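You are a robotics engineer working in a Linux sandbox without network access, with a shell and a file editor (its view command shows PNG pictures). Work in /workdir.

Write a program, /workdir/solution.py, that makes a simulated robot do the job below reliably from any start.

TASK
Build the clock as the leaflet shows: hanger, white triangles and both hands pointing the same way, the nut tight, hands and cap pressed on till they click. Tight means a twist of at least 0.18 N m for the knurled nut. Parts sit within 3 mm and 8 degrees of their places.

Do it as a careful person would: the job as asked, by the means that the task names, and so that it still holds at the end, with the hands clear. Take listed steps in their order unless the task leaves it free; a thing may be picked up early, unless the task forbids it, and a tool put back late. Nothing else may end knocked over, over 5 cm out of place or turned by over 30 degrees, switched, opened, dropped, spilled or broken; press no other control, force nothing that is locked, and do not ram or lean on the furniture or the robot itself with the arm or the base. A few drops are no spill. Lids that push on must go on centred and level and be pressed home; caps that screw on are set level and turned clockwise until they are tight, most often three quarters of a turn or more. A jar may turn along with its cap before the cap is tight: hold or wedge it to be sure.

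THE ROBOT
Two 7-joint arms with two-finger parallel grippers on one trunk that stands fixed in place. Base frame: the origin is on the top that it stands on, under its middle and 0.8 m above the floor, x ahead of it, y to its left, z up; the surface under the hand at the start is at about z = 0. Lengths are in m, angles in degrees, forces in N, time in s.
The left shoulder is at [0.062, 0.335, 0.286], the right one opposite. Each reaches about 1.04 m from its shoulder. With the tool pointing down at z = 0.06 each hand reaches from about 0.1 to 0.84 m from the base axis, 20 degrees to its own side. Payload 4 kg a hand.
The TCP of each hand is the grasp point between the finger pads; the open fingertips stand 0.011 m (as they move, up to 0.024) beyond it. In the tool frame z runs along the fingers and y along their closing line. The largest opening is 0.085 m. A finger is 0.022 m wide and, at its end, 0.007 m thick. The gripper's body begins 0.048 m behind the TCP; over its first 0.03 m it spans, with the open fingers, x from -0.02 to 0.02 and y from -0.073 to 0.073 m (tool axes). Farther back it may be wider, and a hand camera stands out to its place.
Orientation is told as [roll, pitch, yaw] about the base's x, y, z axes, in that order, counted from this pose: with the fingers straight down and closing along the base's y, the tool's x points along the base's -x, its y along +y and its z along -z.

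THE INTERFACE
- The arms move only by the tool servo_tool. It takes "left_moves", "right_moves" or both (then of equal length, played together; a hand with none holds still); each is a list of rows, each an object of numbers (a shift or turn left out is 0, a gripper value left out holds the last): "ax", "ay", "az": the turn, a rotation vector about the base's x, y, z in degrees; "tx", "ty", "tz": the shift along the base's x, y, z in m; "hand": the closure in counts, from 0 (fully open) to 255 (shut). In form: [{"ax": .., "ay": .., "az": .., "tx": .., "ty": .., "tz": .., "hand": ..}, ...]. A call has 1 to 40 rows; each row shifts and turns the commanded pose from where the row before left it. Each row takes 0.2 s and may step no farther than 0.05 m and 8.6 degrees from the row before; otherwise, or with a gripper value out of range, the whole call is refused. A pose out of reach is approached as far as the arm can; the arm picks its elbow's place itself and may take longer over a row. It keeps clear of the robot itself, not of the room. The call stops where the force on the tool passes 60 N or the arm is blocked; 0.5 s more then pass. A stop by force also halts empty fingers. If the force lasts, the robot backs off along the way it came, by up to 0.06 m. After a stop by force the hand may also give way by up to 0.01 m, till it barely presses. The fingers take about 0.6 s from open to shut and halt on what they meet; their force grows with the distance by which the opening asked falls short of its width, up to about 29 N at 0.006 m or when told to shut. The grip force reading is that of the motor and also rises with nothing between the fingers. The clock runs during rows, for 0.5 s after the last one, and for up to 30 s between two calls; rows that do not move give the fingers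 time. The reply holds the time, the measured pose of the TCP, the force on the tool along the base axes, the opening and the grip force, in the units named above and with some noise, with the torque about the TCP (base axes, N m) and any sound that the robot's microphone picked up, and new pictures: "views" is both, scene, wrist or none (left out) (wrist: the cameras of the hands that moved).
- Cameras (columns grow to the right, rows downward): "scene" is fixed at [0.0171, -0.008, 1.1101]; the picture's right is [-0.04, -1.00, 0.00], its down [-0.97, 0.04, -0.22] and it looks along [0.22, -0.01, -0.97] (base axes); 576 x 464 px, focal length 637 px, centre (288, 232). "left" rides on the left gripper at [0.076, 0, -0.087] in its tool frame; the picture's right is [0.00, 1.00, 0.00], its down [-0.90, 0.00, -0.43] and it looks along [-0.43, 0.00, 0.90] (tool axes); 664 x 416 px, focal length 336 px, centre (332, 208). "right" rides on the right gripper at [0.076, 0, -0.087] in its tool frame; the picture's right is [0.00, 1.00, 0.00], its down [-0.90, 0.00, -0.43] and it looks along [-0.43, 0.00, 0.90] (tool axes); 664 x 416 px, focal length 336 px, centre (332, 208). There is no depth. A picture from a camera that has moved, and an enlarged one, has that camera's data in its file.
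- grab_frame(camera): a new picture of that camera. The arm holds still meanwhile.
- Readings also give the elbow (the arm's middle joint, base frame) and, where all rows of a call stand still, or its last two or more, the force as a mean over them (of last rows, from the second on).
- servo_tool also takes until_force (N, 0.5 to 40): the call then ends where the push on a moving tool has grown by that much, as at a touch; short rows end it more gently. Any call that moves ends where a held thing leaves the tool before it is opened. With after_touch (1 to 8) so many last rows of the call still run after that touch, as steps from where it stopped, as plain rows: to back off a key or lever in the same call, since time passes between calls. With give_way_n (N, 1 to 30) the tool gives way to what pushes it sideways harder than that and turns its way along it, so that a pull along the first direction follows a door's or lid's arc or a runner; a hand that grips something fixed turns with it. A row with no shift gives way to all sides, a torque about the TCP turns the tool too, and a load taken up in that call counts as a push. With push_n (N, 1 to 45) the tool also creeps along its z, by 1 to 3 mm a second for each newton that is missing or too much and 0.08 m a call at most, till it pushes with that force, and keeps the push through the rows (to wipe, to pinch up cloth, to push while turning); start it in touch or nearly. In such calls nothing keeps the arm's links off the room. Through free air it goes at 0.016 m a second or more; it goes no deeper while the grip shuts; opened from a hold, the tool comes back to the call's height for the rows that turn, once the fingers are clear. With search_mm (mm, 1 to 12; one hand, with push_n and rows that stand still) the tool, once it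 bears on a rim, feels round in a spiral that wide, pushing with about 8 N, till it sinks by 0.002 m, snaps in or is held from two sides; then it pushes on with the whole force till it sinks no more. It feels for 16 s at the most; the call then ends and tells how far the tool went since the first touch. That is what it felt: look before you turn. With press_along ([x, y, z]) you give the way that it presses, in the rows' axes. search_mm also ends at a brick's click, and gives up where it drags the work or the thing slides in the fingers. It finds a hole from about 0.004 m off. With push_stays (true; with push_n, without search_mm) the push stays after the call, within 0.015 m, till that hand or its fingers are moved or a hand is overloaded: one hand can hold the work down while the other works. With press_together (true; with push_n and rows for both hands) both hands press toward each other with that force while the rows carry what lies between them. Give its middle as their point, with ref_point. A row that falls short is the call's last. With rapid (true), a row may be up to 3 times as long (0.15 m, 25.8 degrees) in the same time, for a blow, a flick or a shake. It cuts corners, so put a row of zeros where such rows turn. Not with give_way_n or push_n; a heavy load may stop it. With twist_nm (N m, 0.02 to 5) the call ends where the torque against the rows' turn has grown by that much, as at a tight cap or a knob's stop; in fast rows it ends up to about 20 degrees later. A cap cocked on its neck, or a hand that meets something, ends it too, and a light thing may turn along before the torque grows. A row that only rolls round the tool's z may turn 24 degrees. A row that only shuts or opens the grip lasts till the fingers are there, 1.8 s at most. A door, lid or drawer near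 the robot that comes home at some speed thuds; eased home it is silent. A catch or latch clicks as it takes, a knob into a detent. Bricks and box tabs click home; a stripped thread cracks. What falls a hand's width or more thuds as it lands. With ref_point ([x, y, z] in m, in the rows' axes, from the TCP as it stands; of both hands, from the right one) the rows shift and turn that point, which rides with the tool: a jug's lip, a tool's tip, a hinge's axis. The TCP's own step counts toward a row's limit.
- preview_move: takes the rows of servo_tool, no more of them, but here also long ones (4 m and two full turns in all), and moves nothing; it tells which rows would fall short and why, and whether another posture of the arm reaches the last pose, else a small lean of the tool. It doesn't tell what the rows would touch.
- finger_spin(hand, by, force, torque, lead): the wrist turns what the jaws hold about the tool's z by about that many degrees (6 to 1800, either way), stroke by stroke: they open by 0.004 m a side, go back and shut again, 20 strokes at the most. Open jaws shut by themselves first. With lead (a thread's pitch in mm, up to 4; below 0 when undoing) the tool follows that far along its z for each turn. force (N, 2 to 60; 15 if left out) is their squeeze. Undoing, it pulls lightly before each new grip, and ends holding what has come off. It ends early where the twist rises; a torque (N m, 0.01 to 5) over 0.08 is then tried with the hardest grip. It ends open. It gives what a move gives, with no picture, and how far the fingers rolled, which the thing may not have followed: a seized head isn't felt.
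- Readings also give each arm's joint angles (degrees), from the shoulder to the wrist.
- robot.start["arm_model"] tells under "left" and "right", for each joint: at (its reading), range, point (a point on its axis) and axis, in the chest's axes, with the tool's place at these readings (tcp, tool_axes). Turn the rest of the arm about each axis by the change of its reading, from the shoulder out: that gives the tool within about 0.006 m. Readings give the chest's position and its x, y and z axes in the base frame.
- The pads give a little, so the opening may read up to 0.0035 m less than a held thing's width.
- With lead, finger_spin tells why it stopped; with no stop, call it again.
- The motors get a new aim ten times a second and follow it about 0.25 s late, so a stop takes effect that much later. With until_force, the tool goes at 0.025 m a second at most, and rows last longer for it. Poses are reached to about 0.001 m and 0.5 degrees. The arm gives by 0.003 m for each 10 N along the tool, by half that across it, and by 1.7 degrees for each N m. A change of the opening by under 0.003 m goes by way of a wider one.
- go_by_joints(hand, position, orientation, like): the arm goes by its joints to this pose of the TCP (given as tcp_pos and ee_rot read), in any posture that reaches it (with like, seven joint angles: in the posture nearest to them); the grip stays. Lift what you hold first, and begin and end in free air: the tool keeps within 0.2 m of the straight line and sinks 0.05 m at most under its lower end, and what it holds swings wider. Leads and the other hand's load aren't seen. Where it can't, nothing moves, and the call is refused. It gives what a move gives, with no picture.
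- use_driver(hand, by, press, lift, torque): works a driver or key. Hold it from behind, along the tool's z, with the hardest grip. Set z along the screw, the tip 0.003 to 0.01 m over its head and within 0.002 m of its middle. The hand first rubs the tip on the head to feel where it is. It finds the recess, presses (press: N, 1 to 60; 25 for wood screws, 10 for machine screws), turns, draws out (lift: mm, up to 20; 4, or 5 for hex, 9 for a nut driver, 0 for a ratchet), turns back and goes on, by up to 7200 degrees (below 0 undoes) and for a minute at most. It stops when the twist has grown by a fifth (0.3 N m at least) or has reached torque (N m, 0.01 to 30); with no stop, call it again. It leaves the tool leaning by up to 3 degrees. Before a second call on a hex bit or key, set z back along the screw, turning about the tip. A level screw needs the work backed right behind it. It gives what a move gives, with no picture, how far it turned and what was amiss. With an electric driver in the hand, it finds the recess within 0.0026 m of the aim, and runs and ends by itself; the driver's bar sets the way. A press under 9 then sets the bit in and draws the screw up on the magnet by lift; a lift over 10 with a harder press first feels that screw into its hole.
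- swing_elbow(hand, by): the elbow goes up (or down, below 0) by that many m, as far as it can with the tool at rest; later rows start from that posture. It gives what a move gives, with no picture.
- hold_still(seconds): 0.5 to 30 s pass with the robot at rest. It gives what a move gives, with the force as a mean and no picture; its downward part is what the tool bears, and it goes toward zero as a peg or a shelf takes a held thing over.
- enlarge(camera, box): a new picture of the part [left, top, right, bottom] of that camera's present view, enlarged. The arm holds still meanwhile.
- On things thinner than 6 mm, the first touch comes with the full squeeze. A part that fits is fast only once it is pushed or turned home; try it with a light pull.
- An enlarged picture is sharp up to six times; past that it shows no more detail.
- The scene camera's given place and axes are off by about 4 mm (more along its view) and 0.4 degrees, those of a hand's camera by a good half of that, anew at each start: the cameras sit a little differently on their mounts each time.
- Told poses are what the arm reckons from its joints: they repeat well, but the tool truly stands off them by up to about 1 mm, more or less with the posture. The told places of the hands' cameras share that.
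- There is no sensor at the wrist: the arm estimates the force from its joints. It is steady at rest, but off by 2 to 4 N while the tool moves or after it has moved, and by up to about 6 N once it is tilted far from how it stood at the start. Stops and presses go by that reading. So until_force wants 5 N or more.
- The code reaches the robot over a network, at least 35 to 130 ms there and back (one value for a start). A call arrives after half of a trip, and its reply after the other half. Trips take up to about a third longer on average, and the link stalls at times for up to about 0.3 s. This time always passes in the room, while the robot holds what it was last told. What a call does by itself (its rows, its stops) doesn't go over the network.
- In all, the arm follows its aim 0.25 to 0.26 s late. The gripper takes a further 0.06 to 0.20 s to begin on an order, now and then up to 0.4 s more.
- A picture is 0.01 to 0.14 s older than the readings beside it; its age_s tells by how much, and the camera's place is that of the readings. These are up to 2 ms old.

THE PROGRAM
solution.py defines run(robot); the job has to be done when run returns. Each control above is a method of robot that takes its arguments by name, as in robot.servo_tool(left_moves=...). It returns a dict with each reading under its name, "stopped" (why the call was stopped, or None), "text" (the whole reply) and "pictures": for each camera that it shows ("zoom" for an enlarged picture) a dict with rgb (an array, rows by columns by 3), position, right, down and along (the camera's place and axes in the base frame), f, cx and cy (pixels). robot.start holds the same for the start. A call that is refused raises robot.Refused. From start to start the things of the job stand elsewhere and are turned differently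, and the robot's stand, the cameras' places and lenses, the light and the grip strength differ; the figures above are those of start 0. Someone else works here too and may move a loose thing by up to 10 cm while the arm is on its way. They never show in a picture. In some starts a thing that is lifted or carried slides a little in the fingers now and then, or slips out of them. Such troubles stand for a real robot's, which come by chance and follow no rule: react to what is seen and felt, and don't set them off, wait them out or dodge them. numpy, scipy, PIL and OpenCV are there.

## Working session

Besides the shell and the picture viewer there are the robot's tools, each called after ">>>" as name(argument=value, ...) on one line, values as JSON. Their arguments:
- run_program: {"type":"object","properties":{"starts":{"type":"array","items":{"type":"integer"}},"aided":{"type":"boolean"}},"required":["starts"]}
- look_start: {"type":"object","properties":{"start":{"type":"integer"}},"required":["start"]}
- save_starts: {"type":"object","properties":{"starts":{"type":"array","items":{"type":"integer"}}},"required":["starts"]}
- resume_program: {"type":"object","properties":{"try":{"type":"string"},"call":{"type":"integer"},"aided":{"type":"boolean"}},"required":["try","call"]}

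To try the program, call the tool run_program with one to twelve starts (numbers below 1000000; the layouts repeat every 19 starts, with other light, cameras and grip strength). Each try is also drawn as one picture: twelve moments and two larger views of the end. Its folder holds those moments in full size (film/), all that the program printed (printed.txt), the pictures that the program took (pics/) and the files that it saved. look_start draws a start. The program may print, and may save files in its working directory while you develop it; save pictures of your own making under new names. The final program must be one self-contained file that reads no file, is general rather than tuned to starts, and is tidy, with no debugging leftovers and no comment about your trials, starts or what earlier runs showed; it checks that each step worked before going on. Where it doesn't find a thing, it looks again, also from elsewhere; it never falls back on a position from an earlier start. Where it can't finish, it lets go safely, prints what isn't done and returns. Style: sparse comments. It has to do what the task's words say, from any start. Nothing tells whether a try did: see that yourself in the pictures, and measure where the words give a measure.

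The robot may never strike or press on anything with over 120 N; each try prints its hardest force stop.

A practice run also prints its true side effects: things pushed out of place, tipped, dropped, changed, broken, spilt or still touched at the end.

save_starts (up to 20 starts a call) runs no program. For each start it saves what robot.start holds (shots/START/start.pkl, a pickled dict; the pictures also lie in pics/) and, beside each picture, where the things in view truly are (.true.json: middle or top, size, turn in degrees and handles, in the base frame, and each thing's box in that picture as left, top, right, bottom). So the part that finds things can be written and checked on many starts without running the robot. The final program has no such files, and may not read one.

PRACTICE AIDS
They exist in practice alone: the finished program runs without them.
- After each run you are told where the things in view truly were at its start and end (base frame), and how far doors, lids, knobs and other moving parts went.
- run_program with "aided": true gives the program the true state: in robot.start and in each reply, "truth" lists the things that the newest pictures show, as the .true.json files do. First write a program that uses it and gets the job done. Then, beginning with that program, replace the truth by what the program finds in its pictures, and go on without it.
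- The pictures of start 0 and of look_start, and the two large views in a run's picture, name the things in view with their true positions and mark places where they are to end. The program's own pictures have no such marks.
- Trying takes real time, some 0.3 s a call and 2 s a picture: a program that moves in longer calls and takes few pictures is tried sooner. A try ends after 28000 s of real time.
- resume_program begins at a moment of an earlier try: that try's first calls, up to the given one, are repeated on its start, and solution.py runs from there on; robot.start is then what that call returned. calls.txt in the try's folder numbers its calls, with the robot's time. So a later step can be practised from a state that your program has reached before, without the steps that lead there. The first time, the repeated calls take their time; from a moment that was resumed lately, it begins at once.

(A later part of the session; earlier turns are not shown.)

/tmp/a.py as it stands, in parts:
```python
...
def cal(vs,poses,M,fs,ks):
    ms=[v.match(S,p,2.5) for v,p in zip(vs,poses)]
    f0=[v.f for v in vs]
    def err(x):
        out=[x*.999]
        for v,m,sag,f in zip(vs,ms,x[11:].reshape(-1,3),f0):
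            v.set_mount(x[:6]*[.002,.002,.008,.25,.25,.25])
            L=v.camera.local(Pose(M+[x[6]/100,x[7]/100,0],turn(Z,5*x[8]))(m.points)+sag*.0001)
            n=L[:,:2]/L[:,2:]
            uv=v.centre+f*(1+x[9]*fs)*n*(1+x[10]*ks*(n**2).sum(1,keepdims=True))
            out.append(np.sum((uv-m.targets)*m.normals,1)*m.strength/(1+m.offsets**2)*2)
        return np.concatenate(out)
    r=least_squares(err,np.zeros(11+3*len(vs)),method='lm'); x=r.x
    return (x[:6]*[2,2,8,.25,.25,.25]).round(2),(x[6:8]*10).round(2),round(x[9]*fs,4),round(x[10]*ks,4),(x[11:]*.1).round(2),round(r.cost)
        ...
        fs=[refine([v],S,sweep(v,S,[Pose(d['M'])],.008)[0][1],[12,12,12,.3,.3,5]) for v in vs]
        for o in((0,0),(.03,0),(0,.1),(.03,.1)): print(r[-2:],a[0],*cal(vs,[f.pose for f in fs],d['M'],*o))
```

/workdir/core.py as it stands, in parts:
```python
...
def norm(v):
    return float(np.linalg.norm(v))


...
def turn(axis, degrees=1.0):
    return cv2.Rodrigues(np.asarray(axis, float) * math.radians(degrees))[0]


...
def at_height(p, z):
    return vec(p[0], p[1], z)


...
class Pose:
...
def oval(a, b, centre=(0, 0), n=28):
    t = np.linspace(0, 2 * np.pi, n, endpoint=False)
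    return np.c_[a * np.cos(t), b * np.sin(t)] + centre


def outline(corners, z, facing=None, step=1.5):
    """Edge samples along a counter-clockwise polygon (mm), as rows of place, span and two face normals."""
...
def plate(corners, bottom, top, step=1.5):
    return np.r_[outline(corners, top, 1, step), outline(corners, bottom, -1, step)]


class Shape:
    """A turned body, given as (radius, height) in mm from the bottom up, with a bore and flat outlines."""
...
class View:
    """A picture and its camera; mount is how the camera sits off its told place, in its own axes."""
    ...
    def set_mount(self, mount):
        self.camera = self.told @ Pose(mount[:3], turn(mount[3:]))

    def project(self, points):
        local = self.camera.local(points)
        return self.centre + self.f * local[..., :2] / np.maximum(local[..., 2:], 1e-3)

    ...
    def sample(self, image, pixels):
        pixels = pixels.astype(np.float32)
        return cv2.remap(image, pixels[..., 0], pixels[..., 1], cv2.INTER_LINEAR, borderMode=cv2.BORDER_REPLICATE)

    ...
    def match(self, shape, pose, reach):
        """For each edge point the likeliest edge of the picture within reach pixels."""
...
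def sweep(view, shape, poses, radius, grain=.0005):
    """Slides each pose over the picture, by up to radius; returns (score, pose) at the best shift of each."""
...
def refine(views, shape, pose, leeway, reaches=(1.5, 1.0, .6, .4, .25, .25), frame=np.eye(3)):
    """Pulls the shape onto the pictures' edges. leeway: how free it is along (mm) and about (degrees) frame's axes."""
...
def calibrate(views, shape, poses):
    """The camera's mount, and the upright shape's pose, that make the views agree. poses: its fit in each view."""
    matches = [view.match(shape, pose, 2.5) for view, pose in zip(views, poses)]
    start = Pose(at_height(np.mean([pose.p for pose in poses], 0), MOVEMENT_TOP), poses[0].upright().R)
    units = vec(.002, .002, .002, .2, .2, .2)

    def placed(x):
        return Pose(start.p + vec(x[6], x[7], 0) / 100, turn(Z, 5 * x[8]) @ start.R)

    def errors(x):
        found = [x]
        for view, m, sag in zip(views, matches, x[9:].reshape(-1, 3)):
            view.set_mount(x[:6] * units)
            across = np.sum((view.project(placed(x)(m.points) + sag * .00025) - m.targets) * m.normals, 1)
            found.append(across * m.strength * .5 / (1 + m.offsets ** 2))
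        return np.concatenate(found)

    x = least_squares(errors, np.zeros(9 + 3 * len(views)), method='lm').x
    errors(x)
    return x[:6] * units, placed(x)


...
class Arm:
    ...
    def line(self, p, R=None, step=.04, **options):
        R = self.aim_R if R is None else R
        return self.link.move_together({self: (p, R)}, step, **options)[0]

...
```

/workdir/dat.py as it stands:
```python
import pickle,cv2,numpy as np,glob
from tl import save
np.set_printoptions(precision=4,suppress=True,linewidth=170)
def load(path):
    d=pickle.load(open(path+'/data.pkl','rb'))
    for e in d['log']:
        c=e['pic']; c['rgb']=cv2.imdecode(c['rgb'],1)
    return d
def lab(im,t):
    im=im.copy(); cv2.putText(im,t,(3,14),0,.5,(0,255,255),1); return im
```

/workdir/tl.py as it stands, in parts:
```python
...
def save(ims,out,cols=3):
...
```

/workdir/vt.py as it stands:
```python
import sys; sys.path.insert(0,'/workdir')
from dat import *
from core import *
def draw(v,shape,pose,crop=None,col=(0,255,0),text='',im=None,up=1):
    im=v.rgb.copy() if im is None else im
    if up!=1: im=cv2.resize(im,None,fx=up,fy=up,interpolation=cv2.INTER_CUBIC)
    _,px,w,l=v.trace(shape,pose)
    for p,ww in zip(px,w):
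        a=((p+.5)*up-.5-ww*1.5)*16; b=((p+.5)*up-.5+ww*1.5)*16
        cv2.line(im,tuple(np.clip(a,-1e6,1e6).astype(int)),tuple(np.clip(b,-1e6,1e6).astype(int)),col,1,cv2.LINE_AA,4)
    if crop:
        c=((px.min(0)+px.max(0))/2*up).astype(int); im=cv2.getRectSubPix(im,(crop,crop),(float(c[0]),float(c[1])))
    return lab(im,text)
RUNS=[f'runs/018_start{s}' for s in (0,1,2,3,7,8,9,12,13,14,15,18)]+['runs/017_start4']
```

```bash
cd /workdir; python - <<'E'
s=open('/tmp/a.py').read()
s=s.replace("    ms=[v.match","    for v in vs: v.set_mount(np.zeros(6))\n    ms=[v.match")
s=s.replace("for o in((0,0),(.03,0),(0,.1),(.03,.1)): print(r[-2:],a[0],*cal(vs,[f.pose for f in fs],d['M'],*o))",
"R=[cal(vs,[f.pose for f in fs],d['M'],*o) for o in((0,0),(.03,0),(0,.1),(.03,.1))]; print(r[-2:],a[0],[x[-1] for x in R],R[1][2],R[2][3],*R[2][:2],R[2][4][3:6],'|',R[3][2:4])")
open('/tmp/a.py','w').write(s)
E
python /tmp/a.py | sed 's/np.float64//g'
```

```text
t0 l [153, 151, 152, 151] 0.0045 0.0038 [-1.22 -2.4  -5.17  0.06  0.03  0.25] [ 0.2  -0.73] [-0.4  -0.02  0.29] | ((0.004), (0.0028))
t0 r [137, 137, 134, 134] 0.0014 0.0061 [-0.51  1.33  4.66 -0.14  0.23 -0.06] [ 1.07 -0.78] [-0.55  0.02  0.19] | ((0.0), (0.0061))
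t1 l [145, 144, 126, 126] 0.0023 0.017 [-0.65  2.81 -2.67 -0.14 -0.14  0.2 ] [ 0.23 -0.22] [-0.38 -0.03  0.2 ] | ((0.0004), (0.017))
t1 r [162, 157, 153, 150] 0.007 0.0108 [-0.43  0.88 -3.62 -0.14 -0.21  0.01] [ 2.1  -0.35] [-0.37 -0.01  0.3 ] | ((0.006), (0.01))
t2 l [158, 157, 142, 142] -0.0031 0.0192 [ -0.1    1.44 -14.06  -0.14  -0.01  -0.04] [0.2  0.32] [-0.41  0.01  0.21] | ((-0.0012), (0.0189))
t2 r [212, 211, 211, 211] 0.0036 0.0041 [ 0.16 -0.81 -9.02 -0.14 -0.2  -0.06] [0.37 0.17] [-0.4  -0.01  0.38] | ((0.0031), (0.0036))
t3 l [162, 158, 160, 157] 0.0062 0.0042 [-0.52  0.51 -5.14 -0.17 -0.09  0.17] [0.59 0.36] [-0.45 -0.03  0.27] | ((0.0058), (0.0033))
t3 r [189, 186, 185, 183] 0.0062 0.008 [  0.72   0.53 -10.59  -0.12   0.2    0.23] [0.03 0.08] [-0.38 -0.02  0.35] | ((0.005), (0.0069))
t7 l [181, 179, 175, 173] 0.0044 0.0094 [-0.33  0.14 -2.56 -0.15 -0.12  0.31] [0.44 0.26] [-0.62 -0.04  0.3 ] | ((0.0049), (0.0099))
t7 r [147, 146, 129, 128] -0.0027 0.0173 [ 1.39  0.79 -2.75 -0.13  0.22 -0.11] [-0.32 -0.48] [-0.45  0.02  0.09] | ((-0.0025), (0.0172))
t8 l [140, 137, 131, 129] 0.0053 0.0111 [-1.    2.63 -5.21 -0.12 -0.05 -0.06] [ 0.67 -0.09] [-0.45  0.01  0.21] | ((0.0043), (0.0106))
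t8 r [139, 139, 120, 120] -0.0002 0.0177 [ 0.47  2.27 -3.29 -0.17 -0.15 -0.15] [-0.01  0.79] [-0.39  0.01  0.14] | ((-0.0013), (0.0178))
```

```bash
cd /workdir; sed -i 's/units = vec(.002, .002, .002, .2, .2, .2)/units = vec(.002, .002, .007, .2, .2, .2)/; s/sag \* .00025/sag * .0001/' src/b_fit.py; cat src/*.py > core.py
cat > /tmp/a.py <<'E'
import sys; sys.path.insert(0,'/workdir')
from vt import *
def mk(P):
    b,t,hw,y,z,rb,zb,cb,rh,zh,ch,rm,zm,cm,cz=P
    tri=[outline(np.array([(b,yy-hw),(t,yy),(b,yy+hw)]),z) for yy in(-y,y)]
    return Shape([(rb,0),(rb,zb),(rh,zb),(rh,zh-ch),(rh-cb,zh),(rm,zh),(rm,zm-cz),(rm-cm,zm)],outlines=tri)
raw=[]
for r in RUNS[:12]:
    d=load(r)
    for a in('left','right'): raw.append((d['M'],[e['pic'] for e in d['log'] if e['tag'] in('calC','calD','calE') and e['arm']==a]))
def ev(P,show=False):
    S=mk(P); out=[]
    for M,pics in raw:
        vs=[View(p,np.zeros(6)) for p in pics]
        fs=[refine([v],S,sweep(v,S,[Pose(M)],.012)[0][1],[12,12,12,.3,.3,5]) for v in vs]
        mount,pose=calibrate(vs,S,[f.pose for f in fs])
        gs=[refine([v],S,pose,[.3,.3,.01,.1,.1,.2]) for v in vs]
        out.append(np.r_[mount*[1e3,1e3,1e3,1,1,1],(pose.p-M)[:2]*1e3,[f.support for f in fs],[(f.pose.p-pose.p)[0]*1e3 for f in gs]])
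    out=np.array(out); print(P[:5],'\n ',out.mean(0).round(2),'\n ',out.std(0).round(2))
for y,b,t,hw in((20,11,25,5.2),(19.75,11,24.8,5.1),(19.5,11,24.5,5),(19.5,11,25,5),(19.25,10.8,24.3,5)):
    ev(np.array([b,t,hw,y,.2,4,24.3,.7,2.8,36,1.1,1.6,50,.7,1.1]))
E
python /tmp/a.py
```

```text
[11.  25.   5.2 20.   0.2] 
  [-0.03  0.72 -3.97 -0.04 -0.05  0.    0.45 -0.14  0.79  0.72  0.86 -0.   -0.39  0.21] 
  [0.85 1.19 3.68 0.07 0.12 0.15 0.72 0.51 0.02 0.02 0.05 0.02 0.06 0.04]
[11.   24.8   5.1  19.75  0.2 ] 
  [-0.03  0.49 -2.49 -0.05 -0.05 -0.    0.24 -0.13  0.79  0.77  0.89  0.02 -0.1   0.08] 
  [0.83 1.18 3.69 0.07 0.12 0.15 0.71 0.51 0.02 0.02 0.04 0.02 0.06 0.03]
[11.  24.5  5.  19.5  0.2] 
  [-0.06  0.27 -1.05 -0.04 -0.04 -0.01  0.08 -0.14  0.75  0.72  0.85  0.03  0.11 -0.14] 
  [0.86 1.25 3.7  0.09 0.14 0.16 0.7  0.51 0.03 0.04 0.11 0.02 0.08 0.06]
[11.  25.   5.  19.5  0.2] 
  [-0.04  0.33 -1.25 -0.04 -0.05  0.    0.05 -0.13  0.76  0.79  0.92  0.03  0.11 -0.07] 
  [0.82 1.19 3.69 0.07 0.12 0.15 0.71 0.51 0.02 0.02 0.03 0.02 0.05 0.04]
[10.8  24.3   5.   19.25  0.2 ] 
  [-0.06 -0.35  0.27 -0.16 -0.04  0.    0.   -0.13  0.7   0.73  0.88  0.03  0.35 -0.33] 
  [0.83 1.22 3.66 0.06 0.11 0.15 0.73 0.51 0.03 0.03 0.03 0.03 0.08 0.04]
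```

```bash
cd /workdir; cat > mkset.py <<'E'
from vt import *
tri=[outline(np.array([(11.2,yy-5.05),(25.2,yy),(11.2,yy+5.05)]),.2) for yy in(-19.6,19.6)]
S=Shape([(4,0),(4,24.3),(2.8,24.3),(2.8,34.9),(2.1,36),(1.6,36),(1.6,48.9),(.9,50)],outlines=tri)
K={'hour stud':('stud',.008),'knurled nut':('nut',.0045),'hour hand':('hour',.005),'minute hand':('minute',.005),'centre cap':('cap',.0055),'clock hanger':('hanger',.001),'rubber washer':('rubber',.002),'steel washer':('steel',.001)}
out={}
for r in RUNS:
    d=load(r); o=dict(mount={},M={})
    for a in('left','right'):
        vs=[View(e['pic'],np.zeros(6)) for e in d['log'] if e['tag'] in('calC','calD','calE') and e['arm']==a]
        if len(vs)<3: o['mount'][a]=np.zeros(6); print('few',r,a); continue
        fs=[refine([v],S,sweep(v,S,[Pose(d['M'])],.012)[0][1],[12,12,12,.3,.3,5]) for v in vs]
        o['mount'][a],o['M'][a]=calibrate(vs,S,[f.pose for f in fs]); o['M'][a]=(o['M'][a].p,o['M'][a].R)
    out[r]=o
pickle.dump(out,open('mounts.pkl','wb'))
E
python mkset.py
cat >> vt.py <<'E'
K={'hour stud':('stud',.008),'knurled nut':('nut',.0045),'hour hand':('hour',.005),'minute hand':('minute',.005),'centre cap':('cap',.0055),'clock hanger':('hanger',.001),'rubber washer':('rubber',.002),'steel washer':('steel',.001)}
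def items(runs=RUNS,kinds=None):
    MT=pickle.load(open('/workdir/mounts.pkl','rb'))
    for r in runs:
        d=load('/workdir/'+r)
        for t in d['truth']:
            if t['name'] not in K: continue
            k,h=K[t['name']]
            if kinds and k not in kinds: continue
            c=np.array(t['centre']); z=t['foot_top_z'][0] if t['tilt']==0 else c[2]-h
            R=turn(Z,t['yaw']+90); p=at_height(c,z)
            if k in('hour','minute'): p=p-R[:,0]*(t['size'][1]/2-.0075)
            if k=='hanger': R=turn(Z,90); p=p-R[:,0]*.023
            vs={e['tag'].split()[0]+e['arm'][0]:View(e['pic'],MT[r]['mount'][e['arm']]) for e in d['log'] if e['P'] is not None and norm(e['P']-c)<.003 and t['name'] in e['tag']}
            yield r[9:],k,t,Pose(p,R),vs
E
cat > /tmp/a.py <<'E'
import sys; sys.path.insert(0,'/workdir')
from vt import *
ims=[]
def rect(v,pose,z,half,c,res=.0001):
    a=np.arange(-half[0],half[0],res)+c;b=np.arange(-half[1],half[1],res)
    P=np.dstack([*np.meshgrid(a,b),np.full((len(b),len(a)),z)])
    im=v.sample(v.rgb,v.project(pose(P))); ov=im.copy()
    for k in range(-20,20):
        x=int((k*.005-a[0])/res);y=int((k*.005-b[0])/res); col=(0,255,255) if k==0 else (0,0,255)
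        cv2.line(ov,(x,0),(x,999),col);cv2.line(ov,(0,y),(999,y),col)
    return cv2.addWeighted(im,.7,ov,.3,0)
for r,k,t,p,vs in items([RUNS[6],RUNS[9]],('hour','minute','hanger')):
    for n,v in vs.items():
        if n.startswith('hover'): ims.append(rect(v,p,.002,(.04,.016),.025))
save(ims,'v/a.png',2)
E
python /tmp/a.py
```

```text
Traceback (most recent call last):
  File "/workdir/mkset.py", line 11, in <module>
    fs=[refine([v],S,sweep(v,S,[Pose(d['M'])],.012)[0][1],[12,12,12,.3,.3,5]) for v in vs]
                                     ~^^^^^
KeyError: 'M'
Traceback (most recent call last):
  File "/tmp/a.py", line 12, in <module>
    for r,k,t,p,vs in items([RUNS[6],RUNS[9]],('hour','minute','hanger')):
                      ~~~~~^^^^^^^^^^^^^^^^^^^^^^^^^^^^^^^^^^^^^^^^^^^^^^
  File "/workdir/vt.py", line 17, in items
    MT=pickle.load(open('/workdir/mounts.pkl','rb'))
                   ~~~~^^^^^^^^^^^^^^^^^^^^^^^^^^^^
FileNotFoundError: [Errno 2] No such file or directory: '/workdir/mounts.pkl'
```

View /workdir/v/a.png

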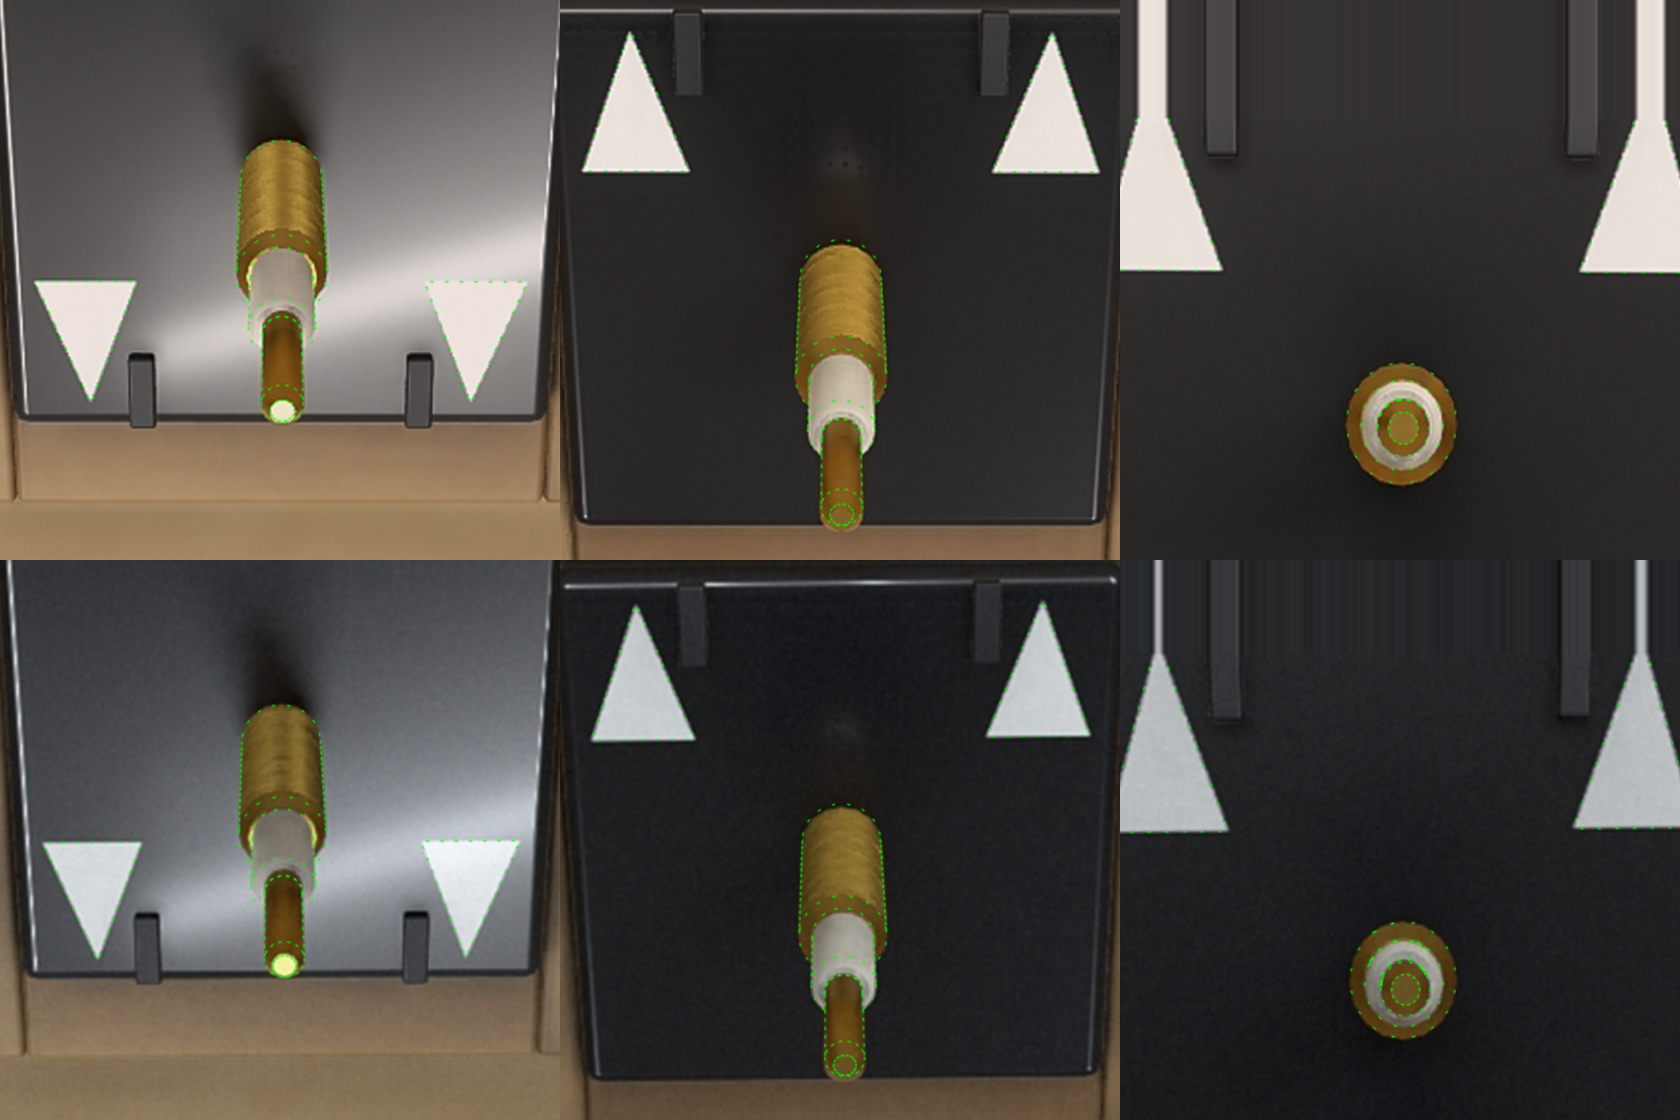

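```bash
cd /workdir; python - <<'E'
s=open('dat.py').read()
s=s.replace("    return d\ndef lab","    if 'M' not in d: d['M']=np.r_[[t['centre'] for t in d['truth'] if t['name']=='clock movement'][0][:2],.053]\n    return d\ndef lab")
open('dat.py','w').write(s)
E
python mkset.py; python /tmp/a.py
```

```text
(no output)
```

View /workdir/v/a.png

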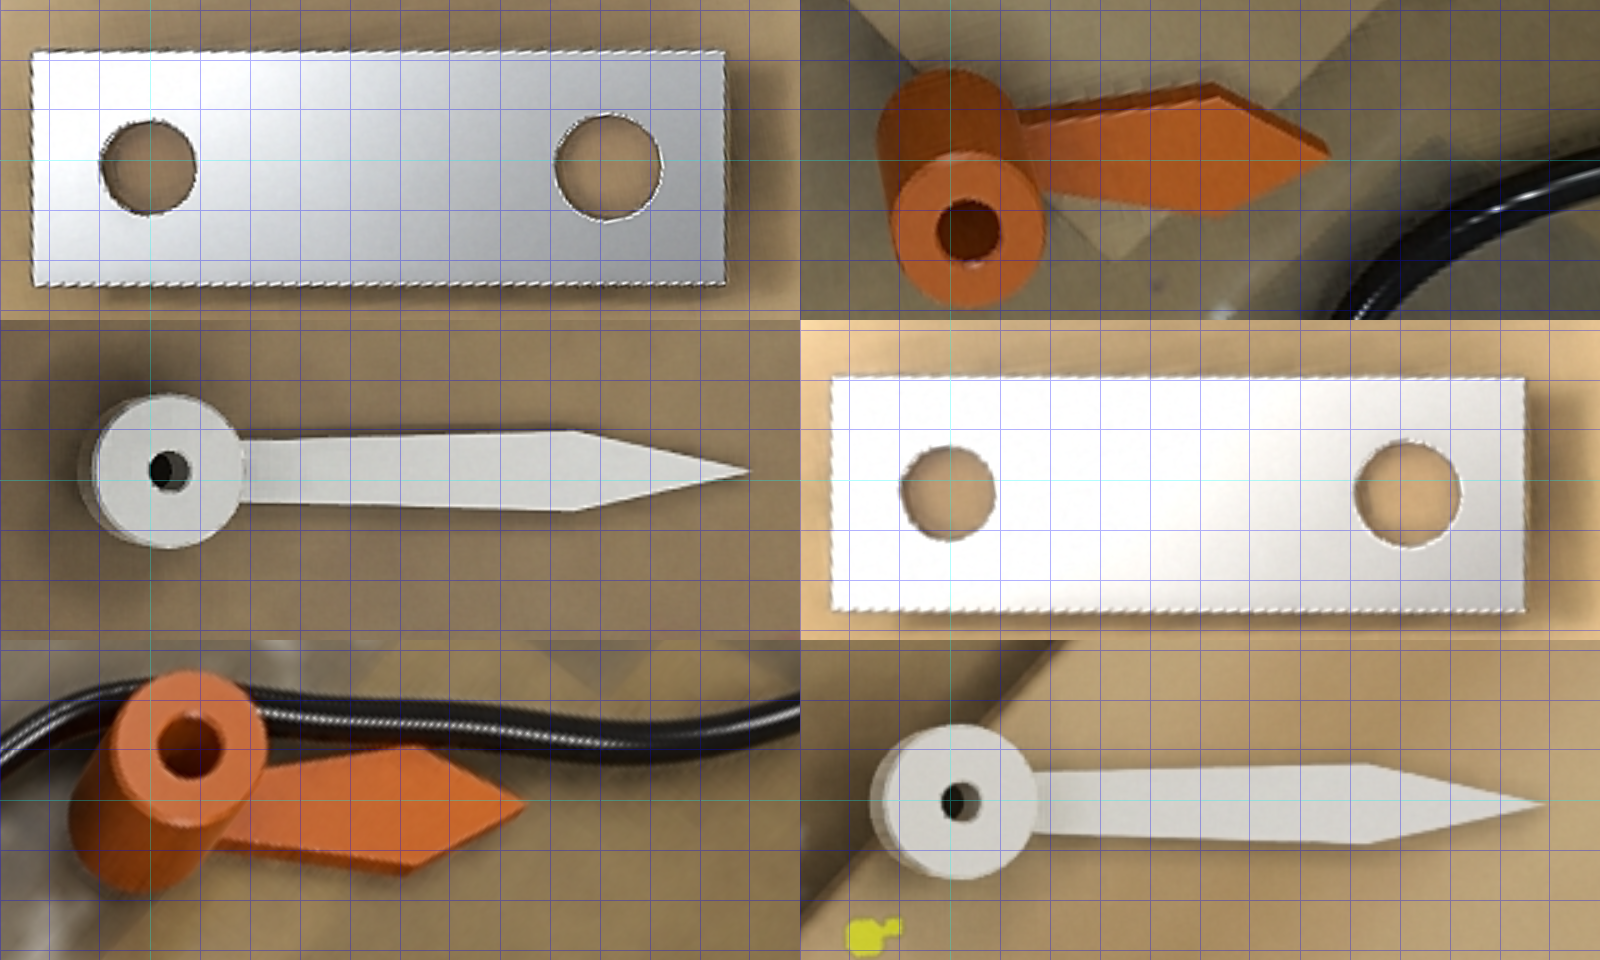

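```bash
cd /workdir; cat > /tmp/a.py <<'E'
import sys; sys.path.insert(0,'/workdir')
from vt import *
def hand(P):
    r,h,bore,w0,x1,w1,x2,t=P
    return Shape([(r,0),(r,h)],bore,[plate(np.array([(0,-w0),(x1,-w1),(x2,0),(x1,w1),(0,w0)]),0,t)])
def hanger(P):
    a,b,w,r0,x1,r1=P
    return Shape(outlines=[outline(np.array([(a,-w),(b,-w),(b,w),(a,w)]),2),outline(oval(r0,r0),2),outline(oval(r1,r1,(x1,0)),2)])
MK=dict(stud=(lambda P:Shape([(P[0],0),(P[1],P[2]),(P[1],6),(P[3],6),(P[3],P[4]),(P[5],16)]),[1.5,2.5,1.5,7,15,6]),
 nut=(lambda P:Shape([(P[0],0),(P[0],P[1])],P[2]),[13,9,4]),
 cap=(lambda P:Shape([(P[0],0),(P[0],P[1]),(P[2],P[3]),(P[4],P[5]),(0,11)],rims=[(P[0],0),(P[0],P[1])]),[6.5,7,5.6,9,3.2,10.5]),
 hour=(hand,[7.5,10,3.1,2.2,27,6,38,2]),minute=(hand,[7.5,10,2,2.8,42,4,60,2]),
 rubber=(lambda P:Shape([(P[0],0),(P[0],P[1])],P[2]),[17,4,4.7]),steel=(lambda P:Shape([(P[0],0),(P[0],P[1])],P[2]),[11,2,4.7]),
 hanger=(hanger,[-11.7,57.6,11.8,4.75,46,5.4]))
D={}
for r,k,t,p,vs in items(RUNS[:12]):
    if t['tilt'] in(0,180) and len(D.get(k,[]))<14:
        if t['tilt']: p=Pose(at_height(p.p,.016),turn(X,180))
        vs=[v for n,v in vs.items() if n.startswith('hover' if k in('hanger',) else 'near')]
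        if vs: D.setdefault(k,[]).append((vs[0],p))
ims=[]
for k,(mk,P) in MK.items():
    P=np.array(P,float)
    for it in range(3):
        S=mk(P); its=[(v,refine([v],S,sweep(v,S,[p],.004)[0][1],[3,3,.1,.3,.3,3])) for v,p in D[k]]
        def sc(P):
            S=mk(P); t=0
            for v,f in its:
                m=v.match(S,f.pose,2); t+=np.sum(m.strength*np.exp(-m.offsets**2/2)*m.lengths)/m.lengths.sum()
            return t/len(its)
        for j in range(len(P)):
            c=[]
            for dd in(0,-.3,-.1,.1,.3):
                Q=P.copy();Q[j]+=dd*(1 if it<2 else .5);c.append((sc(Q),tuple(Q)))
            P=np.array(max(c)[1])
    e=np.array([f.pose.p-p.p for (v,f),(_,p) in zip(its,D[k])])*1e3
    print(k,P.round(2),round(sc(P),2),np.array([f.support for v,f in its]).round(2),e.mean(0).round(2),e.std(0).round(2))
    ims+=[draw(v,mk(P),f.pose,400,up=2 if k in('stud','cap') else 1,text=k) for v,f in its[1:3]]
save(ims,'v/a.png',4)
E
python /tmp/a.py
```

```text
stud [ 1.15  2.5   2.1   7.   14.65  5.55] 0.81 [0.94 0.89 0.91 0.91 0.9  0.86 0.94 0.91 0.89 0.8  0.93 0.87 0.88 0.77] [ 0.76 -0.1  -0.  ] [0.75 0.56 0.01]
nut [12.95  8.25  4.3 ] 0.58 [0.63 0.82 0.61 0.62 0.68 0.46 0.68 0.82 0.66 0.78] [ 0.08 -0.19 -0.01] [0.57 0.53 0.  ]
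cap [ 6.55  7.    5.65  9.1   3.65 10.5 ] 0.64 [0.73 0.75 0.77 0.59 0.78 0.76 0.76 0.77 0.77 0.77 0.5  0.75] [-0.59 -0.07  0.  ] [0.71 0.94 0.  ]
hour [ 7.45 10.    3.    2.05 26.75  5.95 38.05  2.05] 0.68 [0.85 0.71 0.81 0.87 0.9  0.77 0.88 0.8  0.73 0.68] [ 0.22 -0.34 -0.01] [0.68 0.75 0.  ]
minute [ 7.5  10.    1.95  2.8  42.1   4.   60.    2.  ] 0.86 [0.79 0.95 0.96 0.71 0.97 0.97 0.96 0.97 1.   0.78 0.98] [ 0.1   0.02 -0.  ] [0.69 0.68 0.  ]
rubber [16.9   4.    4.45] 0.75 [0.91 0.86 0.86 0.86 0.83 0.92 0.9  0.9  0.88 0.91 0.81 0.81] [ 0.35 -0.    0.02] [0.66 0.62 0.02]
steel [11.    2.25  4.7 ] 0.48 [0.62 0.64 0.67 0.62 0.6  0.64 0.68 0.69 0.65 0.67 0.6  0.6 ] [ 0.03  0.07 -0.  ] [0.95 0.5  0.01]
hanger [-11.6   57.6   11.75   4.75  45.95   5.25] 0.96 [0.99 0.99 1.   1.   0.99 1.   0.97 0.99 1.   1.   0.98 0.99] [ 0.01 -0.04 -0.  ] [0.77 0.64 0.01]
```

View /workdir/v/a.png

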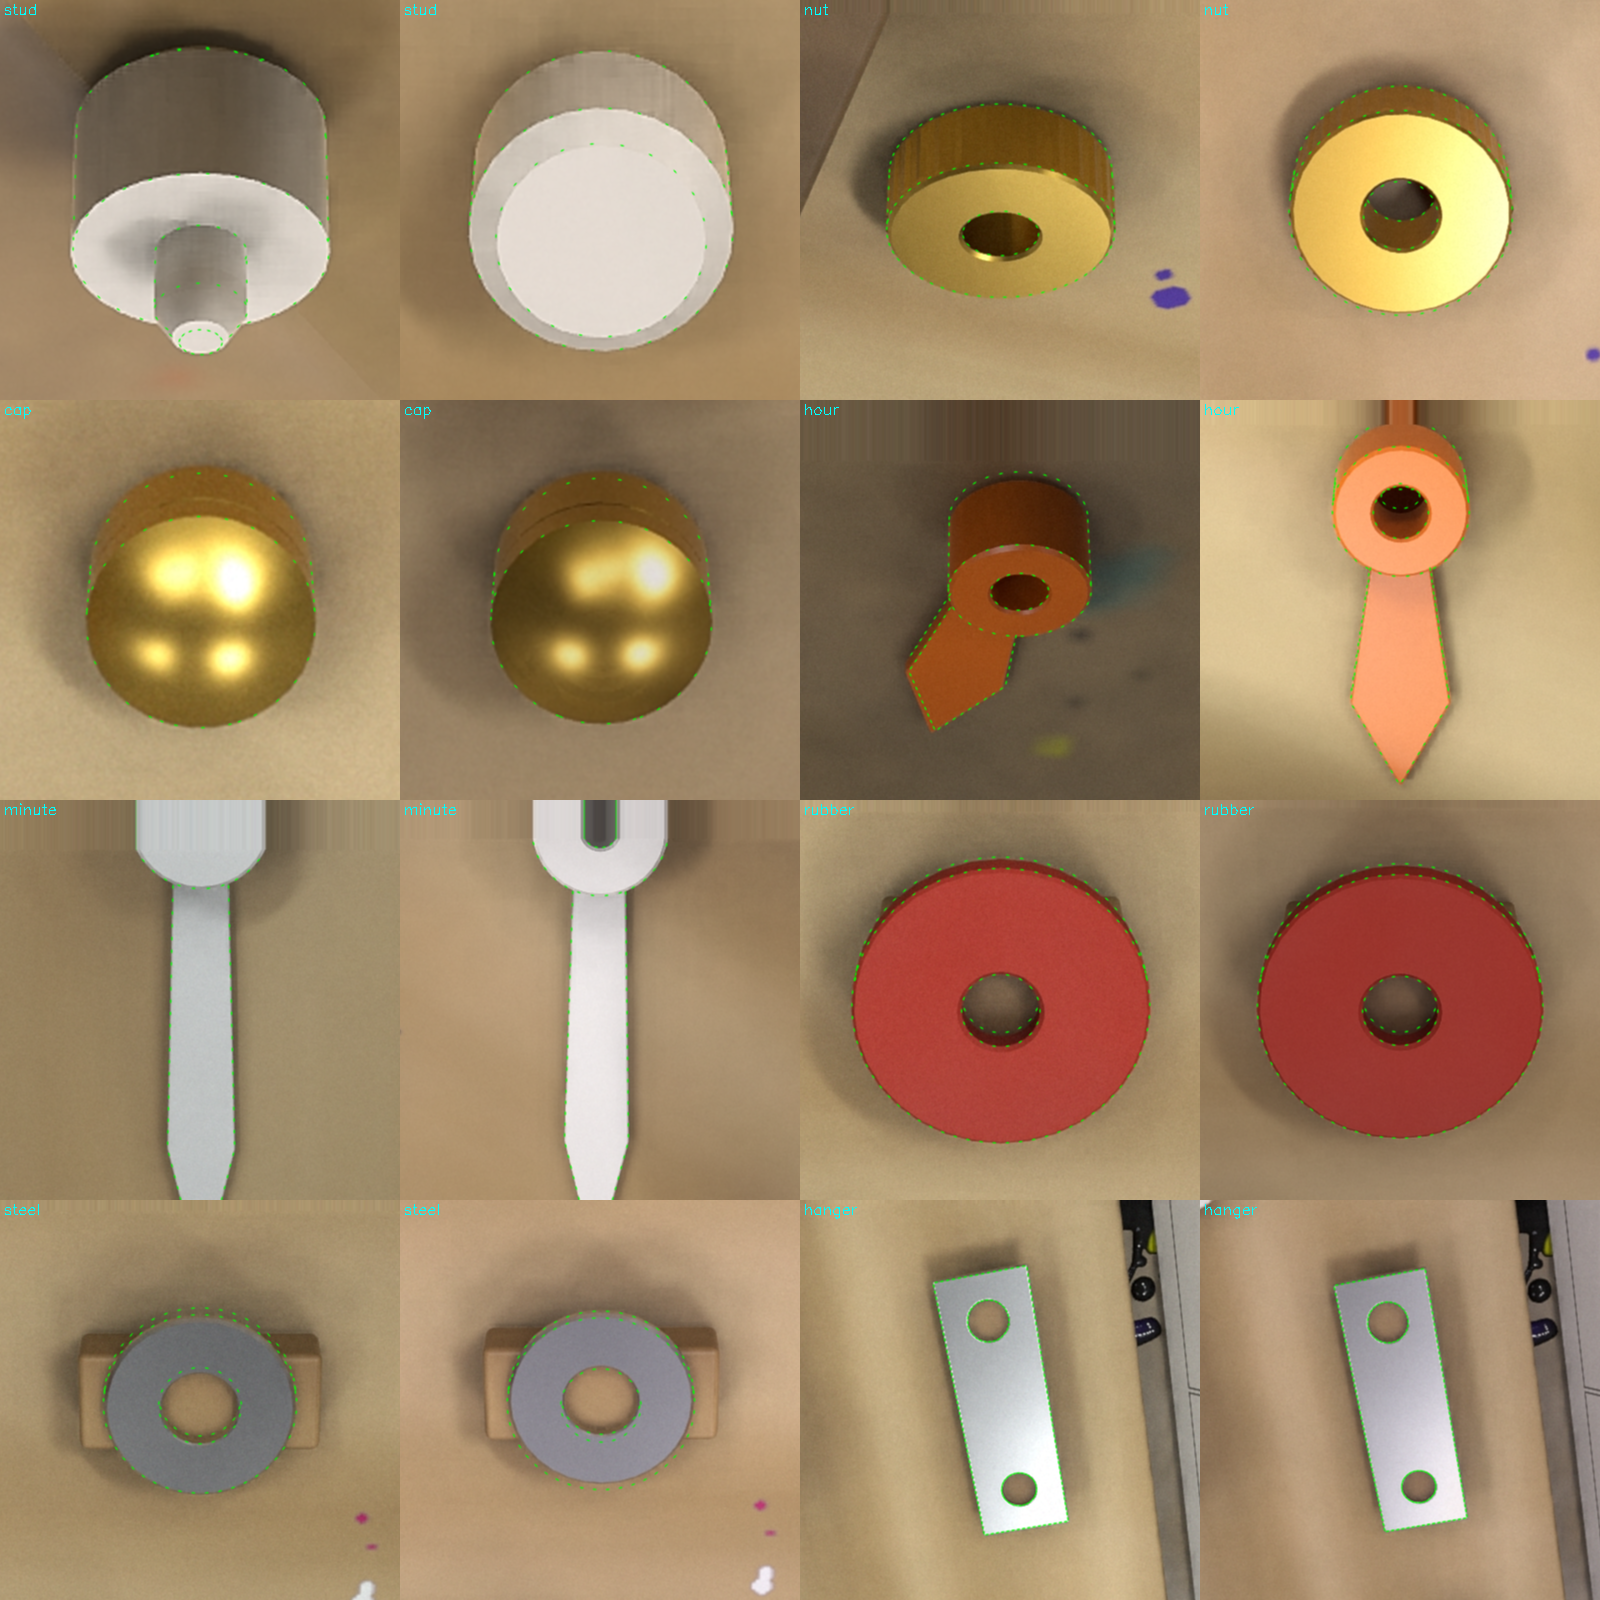

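```bash
cd /workdir; cat > /tmp/a.py <<'E'
import sys; sys.path.insert(0,'/workdir')
from vt import *
MT=pickle.load(open('/workdir/mounts.pkl','rb'))
im=np.full((900,1300,3),255,np.uint8)
col=dict(stud=(0,0,255),nut=(200,160,0),cap=(0,160,0),hour=(255,100,0),minute=(0,200,255),rubber=(255,0,0),steel=(120,120,120),hanger=(0,0,0))
def pt(a,b): return int(450+a*500),int(350-b*400)
for k in np.arange(-1.4,1.7,.2):
    cv2.line(im,pt(k,-2),pt(k,2),(220,220,220) if abs(k)>.01 else (0,0,0)); cv2.line(im,pt(-2,k),pt(2,k),(220,220,220) if abs(k)>.01 else (0,0,0))
ims=[]
for r in RUNS[:12]:
    d=load(r)
    for e in d['log']:
        if not e['tag'].startswith('survey'): continue
        v=View(e['pic'],MT[r]['mount'][e['arm']])
        L=np.log(cv2.GaussianBlur(v.rgb.astype(np.float32),(0,0),1)+12)
        bg=np.log(cv2.medianBlur(v.rgb,51).astype(np.float32)+12)
        D=L-bg
        if r.endswith(('t0','t13')) and e['arm']=='right': ims.append(np.clip(np.dstack([(D[...,0]-D[...,1])*400,(D[...,1]-D[...,2])*400,(D[...,2]-D[...,0])*600]),0,255).astype(np.uint8))
        for t in d['truth']:
            if t['name'] not in K: continue
            k=K[t['name']][0]; c=np.array(t['centre'])
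            if k in('nut','rubber','steel'): c=c+[.008,0,.002]
            if k in('hour','minute'): c=c-[0,0,.003]
            u=v.project(c)
            if not(10<u[0]<654 and 10<u[1]<260): continue
            x=D[int(u[1]+.5),int(u[0]+.5)]
            cv2.circle(im,pt(x[0]-x[1],x[2]-x[1]),3,col[k],-1 if x[1]>.3 else 1)
for i,k in enumerate(col): cv2.putText(im,k,(1150,20+20*i),0,.6,col[k],2)
save([im],'v/a.png'); save(ims,'v/b.png',2)
E
python /tmp/a.py
```

```text
(no output)
```

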